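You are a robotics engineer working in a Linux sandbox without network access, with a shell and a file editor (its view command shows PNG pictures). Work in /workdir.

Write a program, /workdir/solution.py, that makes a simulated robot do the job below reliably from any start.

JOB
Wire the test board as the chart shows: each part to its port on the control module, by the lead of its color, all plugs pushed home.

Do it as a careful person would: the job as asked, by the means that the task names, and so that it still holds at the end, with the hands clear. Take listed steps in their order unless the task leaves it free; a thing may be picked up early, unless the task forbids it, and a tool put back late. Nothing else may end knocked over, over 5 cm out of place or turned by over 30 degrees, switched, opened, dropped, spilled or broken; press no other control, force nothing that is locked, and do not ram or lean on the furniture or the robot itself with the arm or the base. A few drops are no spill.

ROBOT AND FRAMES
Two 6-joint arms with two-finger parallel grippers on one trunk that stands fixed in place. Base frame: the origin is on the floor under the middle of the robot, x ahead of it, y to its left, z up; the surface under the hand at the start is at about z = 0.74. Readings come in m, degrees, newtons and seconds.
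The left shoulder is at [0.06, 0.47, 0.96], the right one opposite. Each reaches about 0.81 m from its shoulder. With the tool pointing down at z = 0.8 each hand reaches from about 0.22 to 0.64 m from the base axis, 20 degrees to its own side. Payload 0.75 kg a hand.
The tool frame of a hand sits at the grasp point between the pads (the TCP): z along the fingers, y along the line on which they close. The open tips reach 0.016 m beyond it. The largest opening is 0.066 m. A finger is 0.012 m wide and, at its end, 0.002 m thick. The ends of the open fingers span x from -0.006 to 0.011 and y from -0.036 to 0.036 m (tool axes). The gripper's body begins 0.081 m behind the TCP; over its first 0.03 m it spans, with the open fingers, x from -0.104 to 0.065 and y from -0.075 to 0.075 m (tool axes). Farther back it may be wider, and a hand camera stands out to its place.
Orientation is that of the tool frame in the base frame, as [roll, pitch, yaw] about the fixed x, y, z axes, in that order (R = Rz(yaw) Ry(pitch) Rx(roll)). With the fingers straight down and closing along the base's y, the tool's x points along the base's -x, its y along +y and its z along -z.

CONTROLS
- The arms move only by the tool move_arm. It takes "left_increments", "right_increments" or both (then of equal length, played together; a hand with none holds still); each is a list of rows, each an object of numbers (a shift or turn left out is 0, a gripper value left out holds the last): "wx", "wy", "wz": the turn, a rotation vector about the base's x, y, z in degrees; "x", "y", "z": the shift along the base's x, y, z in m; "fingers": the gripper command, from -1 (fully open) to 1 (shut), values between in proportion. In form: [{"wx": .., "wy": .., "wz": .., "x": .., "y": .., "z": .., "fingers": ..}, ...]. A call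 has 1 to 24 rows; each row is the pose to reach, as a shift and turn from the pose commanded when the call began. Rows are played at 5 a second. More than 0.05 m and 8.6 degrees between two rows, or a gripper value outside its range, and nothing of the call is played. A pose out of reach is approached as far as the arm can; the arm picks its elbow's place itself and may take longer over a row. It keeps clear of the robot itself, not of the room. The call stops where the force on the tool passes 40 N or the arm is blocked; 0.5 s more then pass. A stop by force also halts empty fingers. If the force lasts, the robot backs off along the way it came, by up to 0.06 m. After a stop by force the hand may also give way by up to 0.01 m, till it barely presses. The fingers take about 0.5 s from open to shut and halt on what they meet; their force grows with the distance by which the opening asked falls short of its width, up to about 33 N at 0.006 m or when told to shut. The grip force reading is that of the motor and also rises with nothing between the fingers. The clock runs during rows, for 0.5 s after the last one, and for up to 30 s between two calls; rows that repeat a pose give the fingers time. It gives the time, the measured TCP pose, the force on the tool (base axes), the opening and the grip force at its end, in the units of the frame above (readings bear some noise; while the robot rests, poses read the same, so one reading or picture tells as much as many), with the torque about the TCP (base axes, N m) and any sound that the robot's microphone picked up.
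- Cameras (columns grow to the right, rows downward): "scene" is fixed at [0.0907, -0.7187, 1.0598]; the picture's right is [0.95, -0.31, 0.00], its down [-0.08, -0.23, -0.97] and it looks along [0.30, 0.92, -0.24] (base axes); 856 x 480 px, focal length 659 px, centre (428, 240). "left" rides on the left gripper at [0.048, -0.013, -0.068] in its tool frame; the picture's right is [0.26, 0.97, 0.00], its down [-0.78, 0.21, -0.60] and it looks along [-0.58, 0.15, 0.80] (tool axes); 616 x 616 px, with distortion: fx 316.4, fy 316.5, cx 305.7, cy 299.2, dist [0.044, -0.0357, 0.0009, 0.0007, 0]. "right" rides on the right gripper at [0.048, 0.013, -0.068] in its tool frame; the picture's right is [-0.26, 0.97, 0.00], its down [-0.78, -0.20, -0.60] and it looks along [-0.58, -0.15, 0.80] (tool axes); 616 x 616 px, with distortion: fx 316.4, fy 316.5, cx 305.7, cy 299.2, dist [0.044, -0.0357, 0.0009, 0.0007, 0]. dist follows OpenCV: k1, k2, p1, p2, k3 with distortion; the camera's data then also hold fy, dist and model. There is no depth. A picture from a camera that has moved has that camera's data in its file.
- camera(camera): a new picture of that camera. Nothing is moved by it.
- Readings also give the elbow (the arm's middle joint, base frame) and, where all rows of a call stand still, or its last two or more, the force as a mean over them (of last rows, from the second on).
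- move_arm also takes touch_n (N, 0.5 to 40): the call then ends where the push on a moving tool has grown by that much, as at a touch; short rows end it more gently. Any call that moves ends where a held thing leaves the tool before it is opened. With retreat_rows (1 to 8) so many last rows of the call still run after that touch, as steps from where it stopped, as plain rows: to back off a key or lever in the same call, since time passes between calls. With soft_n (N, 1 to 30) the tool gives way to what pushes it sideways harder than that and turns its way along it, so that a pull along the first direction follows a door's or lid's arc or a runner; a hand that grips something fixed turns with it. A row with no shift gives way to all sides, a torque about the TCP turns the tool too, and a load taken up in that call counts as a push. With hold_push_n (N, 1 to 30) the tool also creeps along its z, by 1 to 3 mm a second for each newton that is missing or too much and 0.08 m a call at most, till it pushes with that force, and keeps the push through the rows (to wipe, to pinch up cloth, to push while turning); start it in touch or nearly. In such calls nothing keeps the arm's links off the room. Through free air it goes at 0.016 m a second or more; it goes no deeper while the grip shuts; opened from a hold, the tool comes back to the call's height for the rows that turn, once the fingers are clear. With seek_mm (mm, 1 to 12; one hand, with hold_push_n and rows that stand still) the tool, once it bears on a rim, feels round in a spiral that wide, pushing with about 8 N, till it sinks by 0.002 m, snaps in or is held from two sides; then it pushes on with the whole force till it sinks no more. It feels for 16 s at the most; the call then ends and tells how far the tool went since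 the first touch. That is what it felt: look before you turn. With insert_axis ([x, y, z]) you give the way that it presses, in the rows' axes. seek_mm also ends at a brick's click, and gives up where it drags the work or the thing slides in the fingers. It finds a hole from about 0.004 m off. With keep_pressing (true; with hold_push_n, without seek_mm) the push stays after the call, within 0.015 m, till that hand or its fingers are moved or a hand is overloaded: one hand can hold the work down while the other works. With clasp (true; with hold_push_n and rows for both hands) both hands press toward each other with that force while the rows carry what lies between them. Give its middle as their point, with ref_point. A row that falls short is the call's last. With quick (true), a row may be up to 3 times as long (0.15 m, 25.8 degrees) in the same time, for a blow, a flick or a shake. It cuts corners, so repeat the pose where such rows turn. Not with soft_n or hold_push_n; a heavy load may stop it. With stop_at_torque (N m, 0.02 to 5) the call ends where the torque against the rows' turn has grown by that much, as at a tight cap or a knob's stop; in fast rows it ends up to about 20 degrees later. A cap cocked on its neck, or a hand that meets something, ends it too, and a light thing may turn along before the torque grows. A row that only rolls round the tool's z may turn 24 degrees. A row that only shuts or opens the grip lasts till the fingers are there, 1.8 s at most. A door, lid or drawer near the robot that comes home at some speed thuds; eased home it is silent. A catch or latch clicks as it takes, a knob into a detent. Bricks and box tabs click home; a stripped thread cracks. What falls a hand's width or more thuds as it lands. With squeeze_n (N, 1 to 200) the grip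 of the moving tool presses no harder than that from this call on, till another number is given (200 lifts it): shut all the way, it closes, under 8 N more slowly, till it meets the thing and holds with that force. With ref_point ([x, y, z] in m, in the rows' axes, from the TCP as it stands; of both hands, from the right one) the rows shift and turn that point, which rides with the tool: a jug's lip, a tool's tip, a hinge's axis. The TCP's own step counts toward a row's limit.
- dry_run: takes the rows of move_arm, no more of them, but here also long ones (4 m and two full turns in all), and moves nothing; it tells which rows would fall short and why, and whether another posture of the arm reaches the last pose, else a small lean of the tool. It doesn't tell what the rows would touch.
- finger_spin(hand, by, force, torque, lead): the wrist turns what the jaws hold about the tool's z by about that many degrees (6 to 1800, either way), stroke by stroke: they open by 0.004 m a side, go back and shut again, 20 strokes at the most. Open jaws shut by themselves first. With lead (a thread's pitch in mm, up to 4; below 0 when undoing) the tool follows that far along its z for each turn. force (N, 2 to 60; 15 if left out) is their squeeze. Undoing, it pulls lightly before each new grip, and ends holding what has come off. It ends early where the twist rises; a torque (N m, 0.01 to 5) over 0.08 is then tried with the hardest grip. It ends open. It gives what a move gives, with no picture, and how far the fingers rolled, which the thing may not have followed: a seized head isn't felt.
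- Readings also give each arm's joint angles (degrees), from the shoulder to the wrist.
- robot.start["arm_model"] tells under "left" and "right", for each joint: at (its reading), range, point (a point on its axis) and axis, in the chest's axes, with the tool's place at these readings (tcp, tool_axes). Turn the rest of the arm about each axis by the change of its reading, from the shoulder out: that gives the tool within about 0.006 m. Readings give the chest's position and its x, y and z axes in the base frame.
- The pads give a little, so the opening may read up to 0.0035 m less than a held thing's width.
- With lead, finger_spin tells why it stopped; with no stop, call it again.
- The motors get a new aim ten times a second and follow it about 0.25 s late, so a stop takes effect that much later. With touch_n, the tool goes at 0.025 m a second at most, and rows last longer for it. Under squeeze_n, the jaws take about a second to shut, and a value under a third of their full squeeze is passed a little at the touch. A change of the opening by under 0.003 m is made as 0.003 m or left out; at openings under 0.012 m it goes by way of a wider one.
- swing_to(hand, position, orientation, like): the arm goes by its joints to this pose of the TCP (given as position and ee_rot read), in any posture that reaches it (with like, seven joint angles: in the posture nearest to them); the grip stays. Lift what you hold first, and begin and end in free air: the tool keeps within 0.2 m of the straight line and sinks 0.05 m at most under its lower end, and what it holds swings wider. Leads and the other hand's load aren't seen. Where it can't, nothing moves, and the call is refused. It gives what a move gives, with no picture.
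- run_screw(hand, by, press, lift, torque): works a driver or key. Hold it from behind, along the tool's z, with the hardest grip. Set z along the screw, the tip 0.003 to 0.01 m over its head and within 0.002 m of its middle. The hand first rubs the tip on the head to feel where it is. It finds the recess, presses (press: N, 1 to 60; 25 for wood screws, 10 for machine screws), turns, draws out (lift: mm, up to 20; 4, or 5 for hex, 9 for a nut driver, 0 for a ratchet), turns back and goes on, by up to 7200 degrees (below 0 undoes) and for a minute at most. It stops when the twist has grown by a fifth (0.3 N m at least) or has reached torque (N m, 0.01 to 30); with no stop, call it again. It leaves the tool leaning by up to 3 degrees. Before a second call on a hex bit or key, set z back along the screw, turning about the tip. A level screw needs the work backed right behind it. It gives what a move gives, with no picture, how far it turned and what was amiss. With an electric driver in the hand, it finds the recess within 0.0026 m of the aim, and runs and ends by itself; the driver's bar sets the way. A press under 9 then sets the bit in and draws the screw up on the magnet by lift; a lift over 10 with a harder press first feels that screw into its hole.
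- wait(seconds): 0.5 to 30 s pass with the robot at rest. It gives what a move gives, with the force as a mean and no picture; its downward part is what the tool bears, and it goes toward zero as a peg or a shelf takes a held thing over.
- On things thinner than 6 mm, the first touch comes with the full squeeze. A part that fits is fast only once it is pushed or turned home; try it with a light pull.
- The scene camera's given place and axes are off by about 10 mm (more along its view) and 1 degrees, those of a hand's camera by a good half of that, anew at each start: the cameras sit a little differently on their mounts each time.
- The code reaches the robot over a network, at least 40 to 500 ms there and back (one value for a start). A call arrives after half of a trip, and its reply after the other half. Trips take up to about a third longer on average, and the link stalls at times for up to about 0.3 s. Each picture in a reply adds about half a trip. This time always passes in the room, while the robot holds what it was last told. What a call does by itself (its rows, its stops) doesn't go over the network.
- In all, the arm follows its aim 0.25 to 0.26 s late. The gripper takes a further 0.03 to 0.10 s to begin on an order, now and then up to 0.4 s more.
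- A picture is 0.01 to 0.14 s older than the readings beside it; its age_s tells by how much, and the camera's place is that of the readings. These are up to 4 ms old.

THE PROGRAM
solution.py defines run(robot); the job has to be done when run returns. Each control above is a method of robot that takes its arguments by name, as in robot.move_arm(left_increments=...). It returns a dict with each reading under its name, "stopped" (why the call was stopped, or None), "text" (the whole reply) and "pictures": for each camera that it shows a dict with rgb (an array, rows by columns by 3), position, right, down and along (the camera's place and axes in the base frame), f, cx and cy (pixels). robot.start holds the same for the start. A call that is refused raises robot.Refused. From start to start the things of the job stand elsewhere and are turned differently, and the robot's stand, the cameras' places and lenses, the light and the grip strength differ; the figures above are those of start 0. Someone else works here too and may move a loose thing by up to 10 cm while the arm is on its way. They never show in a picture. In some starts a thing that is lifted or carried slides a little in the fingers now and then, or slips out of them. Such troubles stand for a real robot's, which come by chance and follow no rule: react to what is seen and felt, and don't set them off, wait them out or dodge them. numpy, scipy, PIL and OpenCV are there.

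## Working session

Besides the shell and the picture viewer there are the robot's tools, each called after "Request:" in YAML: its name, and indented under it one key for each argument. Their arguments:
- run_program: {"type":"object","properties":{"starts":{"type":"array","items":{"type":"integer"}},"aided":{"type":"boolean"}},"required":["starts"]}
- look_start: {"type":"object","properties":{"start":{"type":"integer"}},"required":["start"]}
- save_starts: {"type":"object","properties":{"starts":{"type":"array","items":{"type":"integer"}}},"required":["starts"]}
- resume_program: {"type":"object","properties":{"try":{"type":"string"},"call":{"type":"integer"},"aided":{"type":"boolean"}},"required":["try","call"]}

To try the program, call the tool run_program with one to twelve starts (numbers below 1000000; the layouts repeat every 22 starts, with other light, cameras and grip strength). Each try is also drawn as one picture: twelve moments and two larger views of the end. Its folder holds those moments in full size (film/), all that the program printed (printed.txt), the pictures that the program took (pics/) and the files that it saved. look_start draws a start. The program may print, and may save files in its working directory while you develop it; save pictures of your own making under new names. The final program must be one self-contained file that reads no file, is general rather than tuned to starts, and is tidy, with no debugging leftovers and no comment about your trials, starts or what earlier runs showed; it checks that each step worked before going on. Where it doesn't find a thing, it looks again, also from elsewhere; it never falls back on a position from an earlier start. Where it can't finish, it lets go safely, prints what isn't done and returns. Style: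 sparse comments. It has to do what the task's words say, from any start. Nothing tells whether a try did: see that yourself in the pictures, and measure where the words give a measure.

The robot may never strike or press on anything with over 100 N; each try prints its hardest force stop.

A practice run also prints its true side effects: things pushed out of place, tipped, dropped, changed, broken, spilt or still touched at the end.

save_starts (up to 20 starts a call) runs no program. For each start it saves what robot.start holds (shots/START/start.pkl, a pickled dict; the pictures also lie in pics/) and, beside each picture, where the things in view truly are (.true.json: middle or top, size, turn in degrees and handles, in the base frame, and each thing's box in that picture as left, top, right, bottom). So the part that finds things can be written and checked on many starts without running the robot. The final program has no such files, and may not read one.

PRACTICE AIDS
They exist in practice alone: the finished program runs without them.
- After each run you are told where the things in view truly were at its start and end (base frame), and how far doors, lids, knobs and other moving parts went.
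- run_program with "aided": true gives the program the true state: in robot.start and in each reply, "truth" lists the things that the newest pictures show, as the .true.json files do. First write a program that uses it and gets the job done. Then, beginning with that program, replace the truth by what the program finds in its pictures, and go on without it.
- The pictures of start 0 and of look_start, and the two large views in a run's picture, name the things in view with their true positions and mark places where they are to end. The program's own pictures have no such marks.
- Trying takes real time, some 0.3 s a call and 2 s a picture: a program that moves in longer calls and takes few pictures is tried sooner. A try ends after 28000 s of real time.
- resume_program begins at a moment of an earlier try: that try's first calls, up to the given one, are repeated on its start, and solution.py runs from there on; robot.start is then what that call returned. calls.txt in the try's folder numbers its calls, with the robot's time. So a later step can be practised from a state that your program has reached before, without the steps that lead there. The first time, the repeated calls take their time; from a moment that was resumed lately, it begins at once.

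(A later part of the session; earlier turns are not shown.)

Request:
run_program:
  starts: [1,4,6,7,8,9,10,12,14,15,17,19]
  aided: true

```text
start 1: the program ran to its end; ended at 1670 s after 713 calls; force stops 1, the hardest at 48 N; side effects: none; picture: runs/030_start1/film.png
truly, at the start (base frame, m): yellow lead middle [0.324, 0.208, 0.743]; yellow plug middle [0.344, 0.412, 0.748], turned -4.0 degrees; yellow plug middle [0.29, 0.005, 0.748], turned 168.0 degrees; red lead middle [0.309, 0.049, 0.745]; red plug middle [0.291, 0.253, 0.748], turned 12.0 degrees; red plug middle [0.302, -0.157, 0.748], turned 176.0 degrees; white lead middle [0.433, 0.205, 0.743]; white plug middle [0.486, 0.403, 0.748], turned -14.0 degrees; white plug middle [0.412, 0.004, 0.748], turned -176.0 degrees; blue lead middle [0.379, 0.054, 0.743]; blue plug middle [0.406, 0.258, 0.748], turned -6.0 degrees; blue plug middle [0.359, -0.151, 0.748], turned 173.0 degrees; green lead middle [0.429, 0.139, 0.745]; green plug middle [0.413, 0.345, 0.748], turned 1.0 degrees; green plug middle [0.454, -0.065, 0.748], turned -174.0 degrees; thumb nut middle [0.56, 0.591, 0.864], turned -90.0 degrees
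truly, at the end (base frame, m): yellow lead middle [0.461, 0.055, 0.76]; yellow plug middle [0.541, 0.04, 0.78], turned -90.0 degrees; yellow plug middle [0.541, -0.025, 0.78], turned -90.0 degrees; red lead middle [0.446, 0.227, 0.762]; red plug middle [0.541, 0.345, 0.78], turned -90.0 degrees; red plug middle [0.541, 0.12, 0.78], turned -90.0 degrees; white lead middle [0.454, -0.028, 0.756]; white plug middle [0.541, 0.08, 0.78], turned -90.0 degrees; blue lead middle [0.441, 0.207, 0.757]; blue plug middle [0.541, 0.265, 0.78], turned -90.0 degrees; blue plug middle [0.539, 0.2, 0.78], turned -91.0 degrees; green lead middle [0.457, 0.019, 0.759]; green plug middle [0.54, 0.16, 0.78], turned -89.0 degrees; green plug middle [0.539, -0.09, 0.78], turned -92.0 degrees; thumb nut middle [0.56, 0.591, 0.864], turned -90.0 degrees; scaled impeller middle [0.545, 0.5, 0.752], turned -70.0 degrees
All ten plugs are home.
FAILED green port 2 the lead or the hand caught on something ; FAILED blue port 1 the fingers did not close on the right thing ; FAILED white sensor the lead or the hand caught on something ; FAILED white port 4 the lead or the hand caught on something ; FAILED white port 4 the fingers did not close on the right thing

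start 4: the program ran to its end; ended at 2545 s after 1108 calls; force stops 2, the hardest at 53 N; side effects: none; picture: runs/030_start4/film.png
truly, at the start (base frame, m): yellow lead middle [0.237, 0.12, 0.743]; yellow plug middle [0.227, 0.325, 0.748], turned 4.0 degrees; yellow plug middle [0.235, -0.087, 0.748], turned 177.0 degrees; red lead middle [0.26, 0.019, 0.743]; red plug middle [0.267, 0.225, 0.748], turned -1.0 degrees; red plug middle [0.251, -0.186, 0.748], turned 178.0 degrees; white lead middle [0.301, 0.097, 0.743]; white plug middle [0.266, 0.3, 0.748], turned 13.0 degrees; white plug middle [0.334, -0.107, 0.748], turned -170.0 degrees; blue lead middle [0.346, -0.006, 0.743]; blue plug middle [0.346, 0.2, 0.748], turned 0.0 degrees; blue plug middle [0.346, -0.212, 0.748], turned 180.0 degrees; green lead middle [0.423, -0.023, 0.743]; green plug middle [0.411, 0.183, 0.748], turned 3.0 degrees; green plug middle [0.434, -0.228, 0.748], turned -177.0 degrees; scaled impeller middle [0.495, 0.45, 0.752], turned -70.0 degrees
truly, at the end (base frame, m): yellow lead middle [0.355, 0.031, 0.762]; yellow plug middle [0.267, 0.149, 0.748], turned 86.0 degrees; yellow plug middle [0.49, -0.076, 0.78], turned -87.0 degrees; red lead middle [0.396, 0.174, 0.761]; red plug middle [0.491, 0.295, 0.78], turned -89.0 degrees; red plug middle [0.491, 0.07, 0.78], turned -91.0 degrees; white lead middle [0.454, -0.065, 0.78]; white plug middle [0.491, 0.03, 0.78], turned -91.0 degrees; white plug middle [0.491, -0.205, 0.78], turned -91.0 degrees; blue lead middle [0.385, 0.185, 0.755]; blue plug middle [0.491, 0.215, 0.78], turned -89.0 degrees; blue plug middle [0.491, 0.15, 0.78], turned -90.0 degrees; green lead middle [0.4, -0.011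, 0.758]; green plug middle [0.491, 0.11, 0.78], turned -88.0 degrees; green plug middle [0.49, -0.139, 0.78], turned -93.0 degrees; thumb nut middle [0.51, 0.541, 0.864], turned -90.0 degrees
Not done: yellow to port 5
FAILED yellow port 5 the plug did not go home ; FAILED yellow port 5 the plug slipped out ; FAILED yellow port 5 the fingers did not close on the right thing

start 6: the program ran to its end; ended at 1635 s after 767 calls; force stops 2, the hardest at 48 N; side effects: none; picture: runs/030_start6/film.png
truly, at the start (base frame, m): yellow lead middle [0.286, 0.003, 0.743]; yellow plug middle [0.27, 0.208, 0.748], turned 4.0 degrees; yellow plug middle [0.302, -0.202, 0.748], turned -176.0 degrees; red lead middle [0.382, 0.154, 0.743]; red plug middle [0.412, 0.358, 0.748], turned -8.0 degrees; red plug middle [0.353, -0.05, 0.748], turned 172.0 degrees; white lead middle [0.387, 0.03, 0.743]; white plug middle [0.408, 0.235, 0.748], turned -8.0 degrees; white plug middle [0.373, -0.175, 0.748], turned 177.0 degrees; blue lead middle [0.427, 0.06, 0.743]; blue plug middle [0.427, 0.266, 0.748], turned 0.0 degrees; blue plug middle [0.427, -0.146, 0.748], turned -180.0 degrees; green lead middle [0.474, 0.019, 0.743]; green plug middle [0.472, 0.225, 0.748], turned 0.0 degrees; green plug middle [0.475, -0.187, 0.748], turned -180.0 degrees; thumb nut middle [0.56, 0.541, 0.864], turned -90.0 degrees
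truly, at the end (base frame, m): yellow lead middle [0.439, -0.015, 0.759]; yellow plug middle [0.54, -0.011, 0.78], turned -87.0 degrees; yellow plug middle [0.541, -0.075, 0.78], turned -89.0 degrees; red lead middle [0.453, 0.185, 0.764]; red plug middle [0.541, 0.295, 0.78], turned -90.0 degrees; red plug middle [0.541, 0.07, 0.78], turned -91.0 degrees; white lead middle [0.448, -0.093, 0.759]; white plug middle [0.54, 0.031, 0.78], turned -92.0 degrees; white plug middle [0.541, -0.205, 0.78], turned -90.0 degrees; blue lead middle [0.434, 0.173, 0.756]; blue plug middle [0.541, 0.215, 0.78], turned -91.0 degrees; blue plug middle [0.541, 0.15, 0.78], turned -89.0 degrees; green lead middle [0.455, -0.011, 0.757]; green plug middle [0.541, 0.11, 0.78], turned -91.0 degrees; green plug middle [0.539, -0.14, 0.78], turned -92.0 degrees; pump housing middle [0.546, 0.595, 0.851], turned -90.0 degrees
All ten plugs are home.
FAILED white port 4 the plug slipped out ; FAILED red port 3 the plug was not where it had been seen ; FAILED red port 3 the plug was not where it had been seen ; FAILED red port 3 the plug was not where it had been seen ; FAILED red port 3 the plug was not where it had been seen ; FAILED red port 3 the plug was not where it had been seen ; FAILED red port 3 the plug was not where it had been seen ; FAILED red port 3 the cable was not where it had been seen ; FAILED red port 3 the fingers did not get down

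start 7: the program ran to its end; ended at 1845 s after 812 calls; force stops 0; side effects: none; picture: runs/030_start7/film.png
truly, at the start (base frame, m): yellow lead middle [0.34, 0.228, 0.743]; yellow plug middle [0.37, 0.431, 0.748], turned -7.0 degrees; yellow plug middle [0.305, 0.024, 0.748], turned 172.0 degrees; red lead middle [0.339, 0.067, 0.744]; red plug middle [0.292, 0.267, 0.748], turned 12.0 degrees; red plug middle [0.353, -0.134, 0.748], turned 171.0 degrees; white lead middle [0.371, 0.123, 0.745]; white plug middle [0.376, 0.322, 0.748], turned 14.0 degrees; white plug middle [0.323, -0.075, 0.748], turned 169.0 degrees; blue lead middle [0.415, 0.166, 0.743]; blue plug middle [0.43, 0.372, 0.748], turned -4.0 degrees; blue plug middle [0.4, -0.039, 0.748], turned 176.0 degrees; green lead middle [0.46, 0.077, 0.743]; green plug middle [0.466, 0.283, 0.748], turned -2.0 degrees; green plug middle [0.454, -0.129, 0.748], turned 178.0 degrees; thumb nut middle [0.56, 0.641, 0.864], turned -90.0 degrees
truly, at the end (base frame, m): yellow lead middle [0.472, 0.115, 0.757]; yellow plug middle [0.541, 0.09, 0.78], turned -92.0 degrees; yellow plug middle [0.54, 0.026, 0.78], turned -93.0 degrees; red lead middle [0.47, 0.262, 0.762]; red plug middle [0.54, 0.394, 0.78], turned -87.0 degrees; red plug middle [0.541, 0.17, 0.78], turned 90.0 degrees; white lead middle [0.507, 0.034, 0.781]; white plug middle [0.541, 0.13, 0.78], turned -89.0 degrees; white plug middle [0.541, -0.105, 0.78], turned -91.0 degrees; blue lead middle [0.443, 0.25, 0.757]; blue plug middle [0.541, 0.315, 0.78], turned -90.0 degrees; blue plug middle [0.54, 0.251, 0.78], turned -92.0 degrees; green lead middle [0.483, 0.07, 0.759]; green plug middle [0.541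, 0.21, 0.78], turned -91.0 degrees; green plug middle [0.539, -0.04, 0.78], turned -90.0 degrees; thumb nut middle [0.56, 0.641, 0.864], turned -90.0 degrees
All ten plugs are home.
FAILED white port 4 the fingers did not close on the right thing ; FAILED yellow port 5 the plug was not where it had been seen ; FAILED yellow port 5 the plug was not where it had been seen

start 8: the program ran to its end; ended at 1465 s after 656 calls; force stops 0; side effects: none; picture: runs/030_start8/film.png
truly, at the start (base frame, m): yellow lead middle [0.277, 0.068, 0.743]; yellow plug middle [0.262, 0.274, 0.748], turned 4.0 degrees; yellow plug middle [0.292, -0.137, 0.748], turned -176.0 degrees; red lead middle [0.404, 0.159, 0.743]; red plug middle [0.412, 0.364, 0.748], turned -2.0 degrees; red plug middle [0.396, -0.047, 0.748], turned 178.0 degrees; white lead middle [0.361, 0.021, 0.743]; white plug middle [0.37, 0.226, 0.748], turned -2.0 degrees; white plug middle [0.352, -0.185, 0.748], turned 178.0 degrees; blue lead middle [0.492, 0.1, 0.743]; blue plug middle [0.494, 0.306, 0.748], turned 0.0 degrees; blue plug middle [0.491, -0.106, 0.748], turned 180.0 degrees; green lead middle [0.462, -0.001, 0.743]; green plug middle [0.458, 0.205, 0.748], turned 1.0 degrees; green plug middle [0.467, -0.207, 0.748], turned -179.0 degrees; scaled impeller middle [0.545, 0.45, 0.752], turned -70.0 degrees
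truly, at the end (base frame, m): yellow lead middle [0.441, -0.015, 0.759]; yellow plug middle [0.54, -0.011, 0.78], turned -87.0 degrees; yellow plug middle [0.54, -0.075, 0.78], turned -90.0 degrees; red lead middle [0.445, 0.182, 0.76]; red plug middle [0.541, 0.295, 0.78], turned -89.0 degrees; red plug middle [0.54, 0.07, 0.78], turned -91.0 degrees; white lead middle [0.449, -0.083, 0.758]; white plug middle [0.541, 0.03, 0.78], turned -91.0 degrees; white plug middle [0.541, -0.205, 0.78], turned -90.0 degrees; blue lead middle [0.518, 0.144, 0.776]; blue plug middle [0.54, 0.215, 0.78], turned -89.0 degrees; blue plug middle [0.541, 0.15, 0.78], turned -91.0 degrees; green lead middle [0.462, -0.015, 0.758]; green plug middle [0.54, 0.111, 0.78], turned -93.0 degrees; green plug middle [0.539, -0.14, 0.78], turned -90.0 degrees; thumb nut middle [0.56, 0.541, 0.864], turned -90.0 degrees
All ten plugs are home.
FAILED blue port 1 the plug was not where it had been seen ; FAILED blue port 1 the plug was not where it had been seen ; FAILED white port 4 there was no room to roll the plug over

start 9: the program ran to its end; ended at 2162 s after 930 calls; force stops 8, the hardest at 54 N; side effects: none; picture: runs/030_start9/film.png
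truly, at the start (base frame, m): yellow lead middle [0.248, 0.178, 0.744]; yellow plug middle [0.245, 0.384, 0.748], turned 0.0 degrees; yellow plug middle [0.245, -0.028, 0.748], turned 177.0 degrees; red lead middle [0.251, 0.103, 0.743]; red plug middle [0.283, 0.307, 0.748], turned -9.0 degrees; red plug middle [0.221, -0.101, 0.748], turned 174.0 degrees; white lead middle [0.357, 0.214, 0.743]; white plug middle [0.359, 0.42, 0.748], turned -1.0 degrees; white plug middle [0.354, 0.008, 0.748], turned 179.0 degrees; blue lead middle [0.374, 0.066, 0.743]; blue plug middle [0.388, 0.272, 0.748], turned -4.0 degrees; blue plug middle [0.361, -0.14, 0.748], turned 176.0 degrees; green lead middle [0.426, 0.177, 0.743]; green plug middle [0.437, 0.383, 0.748], turned -3.0 degrees; green plug middle [0.416, -0.029, 0.748], turned 177.0 degrees; thumb nut middle [0.51, 0.641, 0.864], turned -90.0 degrees
truly, at the end (base frame, m): yellow lead middle [0.435, 0.111, 0.768]; yellow plug middle [0.491, 0.09, 0.78], turned 90.0 degrees; yellow plug middle [0.491, 0.025, 0.78], turned -92.0 degrees; red lead middle [0.397, 0.271, 0.762]; red plug middle [0.491, 0.395, 0.78], turned -88.0 degrees; red plug middle [0.491, 0.17, 0.78], turned -90.0 degrees; white lead middle [0.456, 0.042, 0.797]; white plug middle [0.491, 0.13, 0.78], turned -90.0 degrees; white plug middle [0.49, -0.104, 0.78], turned -93.0 degrees; blue lead middle [0.398, 0.309, 0.758]; blue plug middle [0.491, 0.25, 0.78], turned -90.0 degrees; green lead middle [0.401, 0.081, 0.759]; green plug middle [0.491, 0.21, 0.78], turned -91.0 degrees; green plug middle [0.49, -0.04, 0.78], turned -92.0 degrees; thumb nut middle [0.51, 0.641, 0.864], turned -90.0 degrees; scaled impeller middle [0.495, 0.55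, 0.752], turned -70.0 degrees
All ten plugs are home.
FAILED white port 4 the fingers did not close on the right thing ; FAILED white port 4 the plug was not where it had been seen ; FAILED yellow port 5 the plug slipped out ; FAILED white port 4 the fingers did not close on the right thing ; FAILED white port 4 the fingers did not close on the right thing ; FAILED white port 4 the fingers did not close on the right thing ; FAILED white port 4 the fingers did not close on the right thing

start 10: the program ran to its end; ended at 2554 s after 1001 calls; force stops 2, the hardest at 40 N; side effects: none; picture: runs/030_start10/film.png
truly, at the start (base frame, m): yellow lead middle [0.289, 0.075, 0.744]; yellow plug middle [0.248, 0.275, 0.748], turned 17.0 degrees; yellow plug middle [0.354, -0.116, 0.748], turned -151.0 degrees; red lead middle [0.259, -0.036, 0.743]; red plug middle [0.267, 0.17, 0.748], turned -5.0 degrees; red plug middle [0.251, -0.241, 0.748], turned 178.0 degrees; white lead middle [0.321, -0.015, 0.743]; white plug middle [0.306, 0.188, 0.748], turned 11.0 degrees; white plug middle [0.319, -0.22, 0.748], turned -177.0 degrees; blue lead middle [0.353, 0.051, 0.743]; blue plug middle [0.308, 0.252, 0.748], turned 18.0 degrees; blue plug middle [0.394, -0.151, 0.748], turned -168.0 degrees; green lead middle [0.42, -0.061, 0.743]; green plug middle [0.411, 0.145, 0.748], turned 2.0 degrees; green plug middle [0.429, -0.267, 0.748], turned -178.0 degrees; wiring chart middle [0.731, -0.008, 0.873], turned -97.0 degrees
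truly, at the end (base frame, m): yellow lead middle [0.392, -0.111, 0.762]; yellow plug middle [0.49, -0.061, 0.78], turned -87.0 degrees; yellow plug middle [0.49, -0.124, 0.78], turned -93.0 degrees; red lead middle [0.395, 0.133, 0.761]; red plug middle [0.491, 0.245, 0.78], turned -89.0 degrees; red plug middle [0.491, 0.02, 0.78], turned -92.0 degrees; white lead middle [0.385, -0.151, 0.766]; white plug middle [0.302, -0.046, 0.755], turned 109.0 degrees; white plug middle [0.49, -0.255, 0.78], turned -88.0 degrees; blue lead middle [0.435, 0.102, 0.767]; blue plug middle [0.491, 0.165, 0.78], turned -88.0 degrees; blue plug middle [0.491, 0.1, 0.78], turned 88.0 degrees; green lead middle [0.404, -0.061, 0.757]; green plug middle [0.491, 0.06, 0.78], turned -89.0 degrees; green plug middle [0.49, -0.189, 0.78], turned -92.0 degrees
Not done: white to port 4
FAILED blue inlet valve the plug did not go home ; FAILED white port 4 the plug was not where it had been seen ; FAILED red port 3 the plug did not go home ; FAILED yellow port 5 there was no room to roll the plug over ; FAILED white port 4 the plug was not where it had been seen ; FAILED white port 4 the plug was not where it had been seen ; FAILED white port 4 the plug was not where it had been seen ; FAILED white port 4 the plug was not where it had been seen ; FAILED white port 4 the plug was not where it had been seen ; FAILED white port 4 the plug was not where it had been seen ; FAILED

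start 12: the program ran to its end; ended at 1342 s after 605 calls; force stops 0; side effects: none; picture: runs/030_start12/film.png
truly, at the start (base frame, m): yellow lead middle [0.312, 0.194, 0.743]; yellow plug middle [0.315, 0.401, 0.748], turned -3.0 degrees; yellow plug middle [0.314, -0.012, 0.748], turned 180.0 degrees; red lead middle [0.332, 0.061, 0.743]; red plug middle [0.332, 0.267, 0.748], turned -1.0 degrees; red plug middle [0.334, -0.145, 0.748], turned -180.0 degrees; white lead middle [0.388, 0.106, 0.743]; white plug middle [0.389, 0.312, 0.748], turned 0.0 degrees; white plug middle [0.387, -0.1, 0.748], turned 180.0 degrees; blue lead middle [0.445, 0.174, 0.743]; blue plug middle [0.457, 0.379, 0.748], turned -3.0 degrees; blue plug middle [0.429, -0.032, 0.748], turned 174.0 degrees; green lead middle [0.462, 0.096, 0.743]; green plug middle [0.477, 0.302, 0.748], turned -5.0 degrees; green plug middle [0.437, -0.108, 0.748], turned 167.0 degrees; thumb nut middle [0.56, 0.591, 0.864], turned -90.0 degrees
truly, at the end (base frame, m): yellow lead middle [0.433, 0.01, 0.756]; yellow plug middle [0.541, 0.04, 0.78], turned -90.0 degrees; yellow plug middle [0.541, -0.025, 0.78], turned -90.0 degrees; red lead middle [0.445, 0.23, 0.76]; red plug middle [0.541, 0.345, 0.78], turned -88.0 degrees; red plug middle [0.541, 0.12, 0.78], turned -90.0 degrees; white lead middle [0.45, -0.037, 0.758]; white plug middle [0.541, 0.08, 0.78], turned -90.0 degrees; white plug middle [0.541, -0.155, 0.78], turned -90.0 degrees; blue lead middle [0.458, 0.213, 0.763]; blue plug middle [0.54, 0.264, 0.78], turned -87.0 degrees; blue plug middle [0.541, 0.2, 0.78], turned 89.0 degrees; green lead middle [0.48, 0.071, 0.765]; green plug middle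 [0.54, 0.161, 0.78], turned -93.0 degrees; green plug middle [0.539, -0.089, 0.78], turned -94.0 degrees; thumb nut middle [0.56, 0.591, 0.864], turned -90.0 degrees
All ten plugs are home.

start 14: the program ran to its end; ended at 1547 s after 645 calls; force stops 0; side effects: none; picture: runs/030_start14/film.png
truly, at the start (base frame, m): yellow lead middle [0.388, 0.261, 0.743]; yellow plug middle [0.358, 0.465, 0.748], turned 7.0 degrees; yellow plug middle [0.412, 0.056, 0.748], turned -175.0 degrees; red lead middle [0.404, 0.287, 0.745]; red plug middle [0.421, 0.485, 0.748], turned 14.0 degrees; red plug middle [0.32, 0.102, 0.748], turned 154.0 degrees; white lead middle [0.364, 0.188, 0.743]; white plug middle [0.312, 0.386, 0.748], turned 20.0 degrees; white plug middle [0.371, -0.016, 0.748], turned 173.0 degrees; blue lead middle [0.377, 0.121, 0.746]; blue plug middle [0.361, 0.325, 0.748], turned 2.0 degrees; blue plug middle [0.409, -0.082, 0.748], turned -170.0 degrees; green lead middle [0.45, 0.099, 0.743]; green plug middle [0.442, 0.305, 0.748], turned 2.0 degrees; green plug middle [0.459, -0.107, 0.748], turned -178.0 degrees; thumb nut middle [0.56, 0.641, 0.864], turned -90.0 degrees
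truly, at the end (base frame, m): yellow lead middle [0.433, 0.063, 0.756]; yellow plug middle [0.541, 0.09, 0.78], turned -90.0 degrees; yellow plug middle [0.54, 0.025, 0.78], turned -90.0 degrees; red lead middle [0.474, 0.26, 0.765]; red plug middle [0.54, 0.395, 0.779], turned -89.0 degrees; red plug middle [0.54, 0.17, 0.779], turned -90.0 degrees; white lead middle [0.473, 0.049, 0.759]; white plug middle [0.541, 0.13, 0.78], turned -90.0 degrees; white plug middle [0.541, -0.104, 0.78], turned -92.0 degrees; blue lead middle [0.449, 0.244, 0.756]; blue plug middle [0.54, 0.316, 0.78], turned -92.0 degrees; blue plug middle [0.541, 0.25, 0.78], turned -88.0 degrees; green lead middle [0.521, 0.112, 0.772]; green plug middle [0.54, 0.21, 0.78], turned -90.0 degrees; green plug middle [0.541, -0.039, 0.78], turned -92.0 degrees; thumb nut middle [0.56, 0.641, 0.864], turned -90.0 degrees
All ten plugs are home.
FAILED blue port 1 the fingers did not close on the right thing

start 15: the program ran to its end; ended at 1759 s after 742 calls; force stops 1, the hardest at 40 N; side effects: none; picture: runs/030_start15/film.png
truly, at the start (base frame, m): yellow lead middle [0.305, 0.001, 0.743]; yellow plug middle [0.292, 0.206, 0.748], turned 6.0 degrees; yellow plug middle [0.338, -0.199, 0.748], turned -158.0 degrees; red lead middle [0.329, 0.081, 0.743]; red plug middle [0.322, 0.287, 0.748], turned 2.0 degrees; red plug middle [0.342, -0.124, 0.748], turned -174.0 degrees; white lead middle [0.433, 0.14, 0.744]; white plug middle [0.48, 0.34, 0.748], turned -11.0 degrees; white plug middle [0.369, -0.056, 0.748], turned 158.0 degrees; blue lead middle [0.394, -0.018, 0.743]; blue plug middle [0.36, 0.186, 0.748], turned 9.0 degrees; blue plug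 middle [0.427, -0.221, 0.748], turned -171.0 degrees; green lead middle [0.456, 0.009, 0.744]; green plug middle [0.424, 0.212, 0.748], turned 8.0 degrees; green plug middle [0.477, -0.196, 0.748], turned -177.0 degrees
truly, at the end (base frame, m): yellow lead middle [0.447, -0.021, 0.76]; yellow plug middle [0.54, -0.011, 0.78], turned -87.0 degrees; yellow plug middle [0.54, -0.076, 0.78], turned -88.0 degrees; red lead middle [0.446, 0.177, 0.76]; red plug middle [0.541, 0.295, 0.78], turned -89.0 degrees; red plug middle [0.541, 0.07, 0.78], turned -90.0 degrees; white lead middle [0.449, -0.094, 0.759]; white plug middle [0.541, 0.03, 0.78], turned -91.0 degrees; white plug middle [0.541, -0.205, 0.78], turned -90.0 degrees; blue lead middle [0.449, 0.174, 0.759]; blue plug middle [0.541, 0.215, 0.78], turned -90.0 degrees; blue plug middle [0.541, 0.15, 0.78], turned -90.0 degrees; green lead middle [0.45, -0.01, 0.758]; green plug middle [0.541, 0.11, 0.78], turned -90.0 degrees; green plug middle [0.539, -0.139, 0.78], turned -93.0 degrees; thumb nut middle [0.56, 0.541, 0.864], turned -90.0 degrees
All ten plugs are home.

start 17: the program ran to its end; ended at 1417 s after 645 calls; force stops 1, the hardest at 40 N; side effects: none; picture: runs/030_start17/film.png
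truly, at the start (base frame, m): yellow lead middle [0.274, 0.097, 0.743]; yellow plug middle [0.275, 0.303, 0.748], turned 0.0 degrees; yellow plug middle [0.272, -0.109, 0.748], turned 180.0 degrees; red lead middle [0.347, 0.145, 0.743]; red plug middle [0.373, 0.35, 0.748], turned -7.0 degrees; red plug middle [0.322, -0.059, 0.748], turned 173.0 degrees; white lead middle [0.411, 0.18, 0.743]; white plug middle [0.412, 0.386, 0.748], turned 0.0 degrees; white plug middle [0.409, -0.026, 0.748], turned 180.0 degrees; blue lead middle [0.45, 0.04, 0.743]; blue plug middle [0.439, 0.245, 0.748], turned 3.0 degrees; blue plug middle [0.461, -0.166, 0.748], turned -177.0 degrees; green lead middle [0.471, 0.172, 0.743]; green plug middle [0.459, 0.378, 0.748], turned 4.0 degrees; green plug middle [0.484, -0.033, 0.748], turned -176.0 degrees; thumb nut middle [0.56, 0.591, 0.864], turned -90.0 degrees
truly, at the end (base frame, m): yellow lead middle [0.434, 0.01, 0.757]; yellow plug middle [0.541, 0.04, 0.78], turned -90.0 degrees; yellow plug middle [0.541, -0.025, 0.78], turned -89.0 degrees; red lead middle [0.463, 0.234, 0.753]; red plug middle [0.54, 0.345, 0.781], turned -90.0 degrees; red plug middle [0.54, 0.12, 0.78], turned -91.0 degrees; white lead middle [0.45, -0.03, 0.757]; white plug middle [0.541, 0.08, 0.78], turned -90.0 degrees; white plug middle [0.541, -0.155, 0.78], turned -90.0 degrees; blue lead middle [0.473, 0.22, 0.762]; blue plug middle [0.54, 0.264, 0.78], turned -87.0 degrees; blue plug middle [0.541, 0.2, 0.78], turned 90.0 degrees; green lead middle [0.481, 0.068, 0.765]; green plug middle [0.54, 0.16, 0.78], turned -92.0 degrees; green plug middle [0.541, -0.09, 0.78], turned -90.0 degrees; thumb nut middle [0.56, 0.591, 0.864],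 turned -90.0 degrees
All ten plugs are home.

start 19: the program ran to its end; ended at 1765 s after 768 calls; force stops 1, the hardest at 40 N; side effects: none; picture: runs/030_start19/film.png
truly, at the start (base frame, m): yellow lead middle [0.317, 0.012, 0.743]; yellow plug middle [0.289, 0.216, 0.748], turned 8.0 degrees; yellow plug middle [0.345, -0.192, 0.748], turned -172.0 degrees; red lead middle [0.372, -0.034, 0.743]; red plug middle [0.339, 0.169, 0.748], turned 9.0 degrees; red plug middle [0.404, -0.238, 0.748], turned -171.0 degrees; white lead middle [0.378, 0.108, 0.744]; white plug middle [0.387, 0.314, 0.748], turned -3.0 degrees; white plug middle [0.362, -0.097, 0.748], turned 173.0 degrees; blue lead middle [0.429, 0.125, 0.743]; blue plug middle [0.423, 0.331, 0.748], turned 2.0 degrees; blue plug middle [0.436, -0.081, 0.748], turned -178.0 degrees; green lead middle [0.482, 0.03, 0.743]; green plug middle [0.487, 0.236, 0.748], turned -2.0 degrees; green plug middle [0.476, -0.176, 0.748], turned 178.0 degrees; scaled impeller middle [0.545, 0.45, 0.752], turned -70.0 degrees
truly, at the end (base frame, m): yellow lead middle [0.475, -0.024, 0.774]; yellow plug middle [0.54, -0.011, 0.78], turned 93.0 degrees; yellow plug middle [0.541, -0.075, 0.78], turned -90.0 degrees; red lead middle [0.446, 0.18, 0.76]; red plug middle [0.541, 0.07, 0.78], turned -90.0 degrees; white lead middle [0.45, -0.095, 0.758]; white plug middle [0.541, 0.031, 0.78], turned -91.0 degrees; white plug middle [0.541, -0.205, 0.78], turned -90.0 degrees; blue lead middle [0.474, 0.149, 0.762]; blue plug middle [0.54, 0.214, 0.78], turned -87.0 degrees; blue plug middle [0.54, 0.151, 0.78], turned -91.0 degrees; green lead middle [0.457, 0.0, 0.757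]; green plug middle [0.541, 0.11, 0.78], turned -89.0 degrees; green plug middle [0.539, -0.139, 0.78], turned -94.0 degrees
All ten plugs are home.
FAILED blue port 1 there was no room to roll the plug over ; FAILED blue port 1 the fingers did not close on the right thing
```

```bash
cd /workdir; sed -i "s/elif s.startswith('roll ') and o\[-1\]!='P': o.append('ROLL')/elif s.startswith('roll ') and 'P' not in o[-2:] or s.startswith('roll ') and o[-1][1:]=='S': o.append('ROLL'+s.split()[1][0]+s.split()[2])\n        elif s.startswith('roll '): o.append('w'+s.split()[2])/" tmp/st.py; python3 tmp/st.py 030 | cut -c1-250
```

```text
1 g 77 x lF str(29,-278) OK
1 b 148 w-1 l? x T lF P w1 lF OK
1 w 281 w1 x T lF P w-1 lS str(0,-120) ROLLc1 lF rt x lS str(3,172) lS ROLLp-1 lS ROLLc1 lS ROLLc-1 lF str(2,-121) OK
1 r 491 w-1 lS str(0,-98) ROLLp1 T lF rt lF OK
1 y 618 w1 T lF P w1 lF OK
10 g 75 
10 b 162 P w1 lS str(11,85) rS str(0,66) ROLLc-1 rF rS ROLLc1 rF lF OK
10 w 338 w-1 x T T T T T rF P w-1 rS ROLLp1 rS str(0,-102) ROLLp-1 x x T rS ROLLc1 rS str(39,-294) x x T x x T x T
10 r 538 w1 T T T lF P w1 lF x lF OK
10 y 715 x rF P w1 rF OK
12 g 83 lF str(0,-271) rt lF OK
12 b 162 P w-1 T lF P str(19,-125) w1 lF str(19,-204) OK
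12 w 283 w1 lF P w1 lF OK
12 r 366 w-1 lS str(0,-102) ROLLp1 lS ROLLp-1 T lF OK
12 y 495 w1 T lF P w-1 lS str(0,-125) ROLLp1 lF OK
14 g 91 lF str(4,69) OK
14 b 167 w1 lS str(0,150) ROLLp-1 lS str(0,55) ROLLp1 l? x lF rt lF OK
14 w 298 w1 lF P w-1 lF OK
14 r 388 w1 T lS str(0,-46) ROLLp1 lF rt lF OK
14 y 515 w1 lF P w-1 lS str(0,-127) ROLLp1 lF OK lF
15 g 73 T lF str(0,-201) OK
15 b 170 w1 lF P w-1 lF OK
15 w 274 w-1 lS str(0,-131) ROLLc1 T lF rt lF OK
15 r 382 w1 lF P w1 lS str(0,136) ROLLp-1 lS ROLLp1 lS ROLLc-1 lF OK
15 y 512 w-1 lS str(0,-126) ROLLp1 lS ROLLc-1 lS str(0,-126) ROLLc1 T lF str(0,-110) T lF str(4,91) rF rt rF rt rF str(24,185) OK
17 g 100 P lF str(0,-229) OK
17 b 205 P w1 lF P str(20,-198) w-1 lF str(20,-132) OK
17 w 319 w1 lS str(2,64) ROLLc-1 lF OK
17 r 404 w-1 T lF P str(21,-123) w-1 T lF str(0,-91) OK
17 y 532 w-1 lS str(0,-131) ROLLp1 lF OK lF
19 g 74 lF str(0,-205) OK
19 b 145 P x lF P w1 lS str(1,109) ROLLp-1 lS str(2,37) ROLLp1 x T rS str(0,33) ROLLc-1 rF lF OK
19 w 356 w1 lF P w1 lF rt lF OK
19 r 450 w1 lF P w-1 T lF rt lF OK
19 y 577 w-1 lS str(0,-130) ROLLp1 lS ROLLc-1 lS str(0,-146) ROLLc1 T lF rF str(13,11) rt rF rt rF OK
4 g 72 
4 b 127 P w1 lF P w-1 lF OK
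4 w 229 w1 T lF P w1 lF OK
4 r 331 w1 lS str(8,123) lS str(0,59) ROLLp-1 lS str(0,59) ROLLp1 lS ROLLc-1 lF str(0,15) OK
4 y 537 w-1 lS str(0,-132) ROLLp1 T lF rF x lS str(0,-76) x T T lS str(0,-131) ROLLc-1 lF str(4,276) T T lF str(4,35) lF T lF str(4,50) lF T lF lF lF l? x lF lF lF lF lF
6 g 73 lF str(0,-228) OK
6 b 162 w-1 rF P w-1 rF lF OK
6 w 262 w1 x lF P w1 lF rt lF OK
6 r 373 w1 lF P w1 x x T x x T x x T x T x T T lF OK
6 y 553 w-1 lS str(0,-125) ROLLc1 lF rF OK
7 g 84 lF str(15,-269) OK
7 b 156 w-1 lF P str(0,11) w-1 lF str(0,-24) OK
7 w 269 lF P w1 lF P w1 lF str(4,135) OK
7 r 369 w-1 lS str(21,-128) lS str(21,-145) lS str(21,-157) ROLLp1 lS str(21,-132) lS str(21,-157) lS str(21,-141) ROLLc-1 lS str(21,-161) lS str(23,-145) lS str(21,-141) ROLLc1 lS str(0,-57) ROLLc-1 lF OK lF
7 y 560 w1 lF P w1 x x T lS str(0,-74) ROLLp1 lF OK
8 g 73 lF str(0,-248) OK
8 b 158 w-1 lF P w1 x x T lF OK
8 w 293 w1 T lF P w1 T lS str(2,44) x lF rt lF OK
8 r 435 w1 lF P w1 lF OK
8 y 519 w-1 lS str(0,-127) ROLLp1 lS ROLLc-1 lS str(0,-145) ROLLc1 lF rF OK
9 g 79 
9 b 133 w-1 lF P str(0,-18) w1 T lF OK
9 w 244 w-1 lS str(0,-143) ROLLp1 lS ROLLc-1 lS str(0,-137) ROLLc1 l? x x T lS ROLLc-1 lS str(0,-109) ROLLp1 lS ROLLc-1 lS str(0,-111) ROLLc1 lS ROLLc-1 lS str(0,-147) ROLLp1 lS ROLLc-1 l? x l? x T l? x l? x T lS str(0,-160) ROLLc-1 lS str(0,-93) ROL
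9 r 427 w-1 lS str(0,-108) ROLLp1 lF OK
9 y 513 w-1 lS str(0,-128) ROLLp1 lS str(0,-24) ROLLc-1 T lF x lF str(0,-111) OK
```

```bash
cd /workdir && ls && ls src tmp old && wc -l src/* && cat tmp/build.sh
```

```text
__pycache__
old
pics
runs
shots
solution.py
src
start0
tmp
old:
src_010
src_015
src_016
src_017
src_017b
src_019
src_020
src_021
src_022
src_026
src_028

src:
a_geom.py
b_edges.py
c_models.py
d_plugs.py
e_arm.py
f_room.py
g_plan.py
h_bench.py
i_errand.py
j_job.py

tmp:
a.py
b.py
b1.py
b2.py
b3.py
b4.py
ba.pkl
ba.py
bias.py
body.pkl
build.sh
cal.pkl
cal1.py
cal2.py
cams0.pkl
close.pkl
core.py
crop.py
drytest.py
ds.py
e1.py
e2.py
e3.py
e30.py
e31.py
e32.py
e33.py
e34.py
e35.py
e36.py
e37.py
e38.py
e39.py
e40.py
e41.py
ed.py
fing.py
fing2.py
fliptest.py
h1.py
h2.py
h3.py
h4.py
hooks.py
keep.pkl
kfit.py
kfit2.py
kfit3.py
kin.py
kinktest.py
lag.pkl
lag.py
lag2.py
lag3.py
lag4.py
layouts.pkl
logv.py
m1.py
m2.py
m3.py
m4.py
mf.py
mf2.py
mf3.py
mf3.txt
mkstate.py
mock.py
mont.py
mont2.py
mounts.pkl
ms.py
mv.py
o2.txt
ord.py
pg.py
plot.py
reach.py
ro.py
rp.py
s1.py
scene0.png
scene1.png
scene2.png
scene3.png
snap.py
solution_010.py
st.py
st2.py
state.py
sum.py
t1.py
t_held.py
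tg.py
tg2.py
topv.py
tr.py
u.py
v.png
v1.png
wb.py
x_body.py
x_cal.py
x_enter.py
x_ins.py
xlib.py
z.png
z0.png
z3.png
z5.png
z8.png
   117 src/a_geom.py
   179 src/b_edges.py
   169 src/c_models.py
   279 src/d_plugs.py
   161 src/e_arm.py
    71 src/f_room.py
   233 src/g_plan.py
   199 src/h_bench.py
   529 src/i_errand.py
    84 src/j_job.py
  2021 total
#!/bin/bash
# usage: build.sh [extra.py]  (dev build)   |   build.sh final
cd /workdir
if [ "$1" = final ]; then cat src/[a-y]_*.py | grep -v '#D$' > solution.py; else cat src/[a-y]_*.py "$@" tmp/hooks.py > solution.py; fi
python3 -m py_compile solution.py
```

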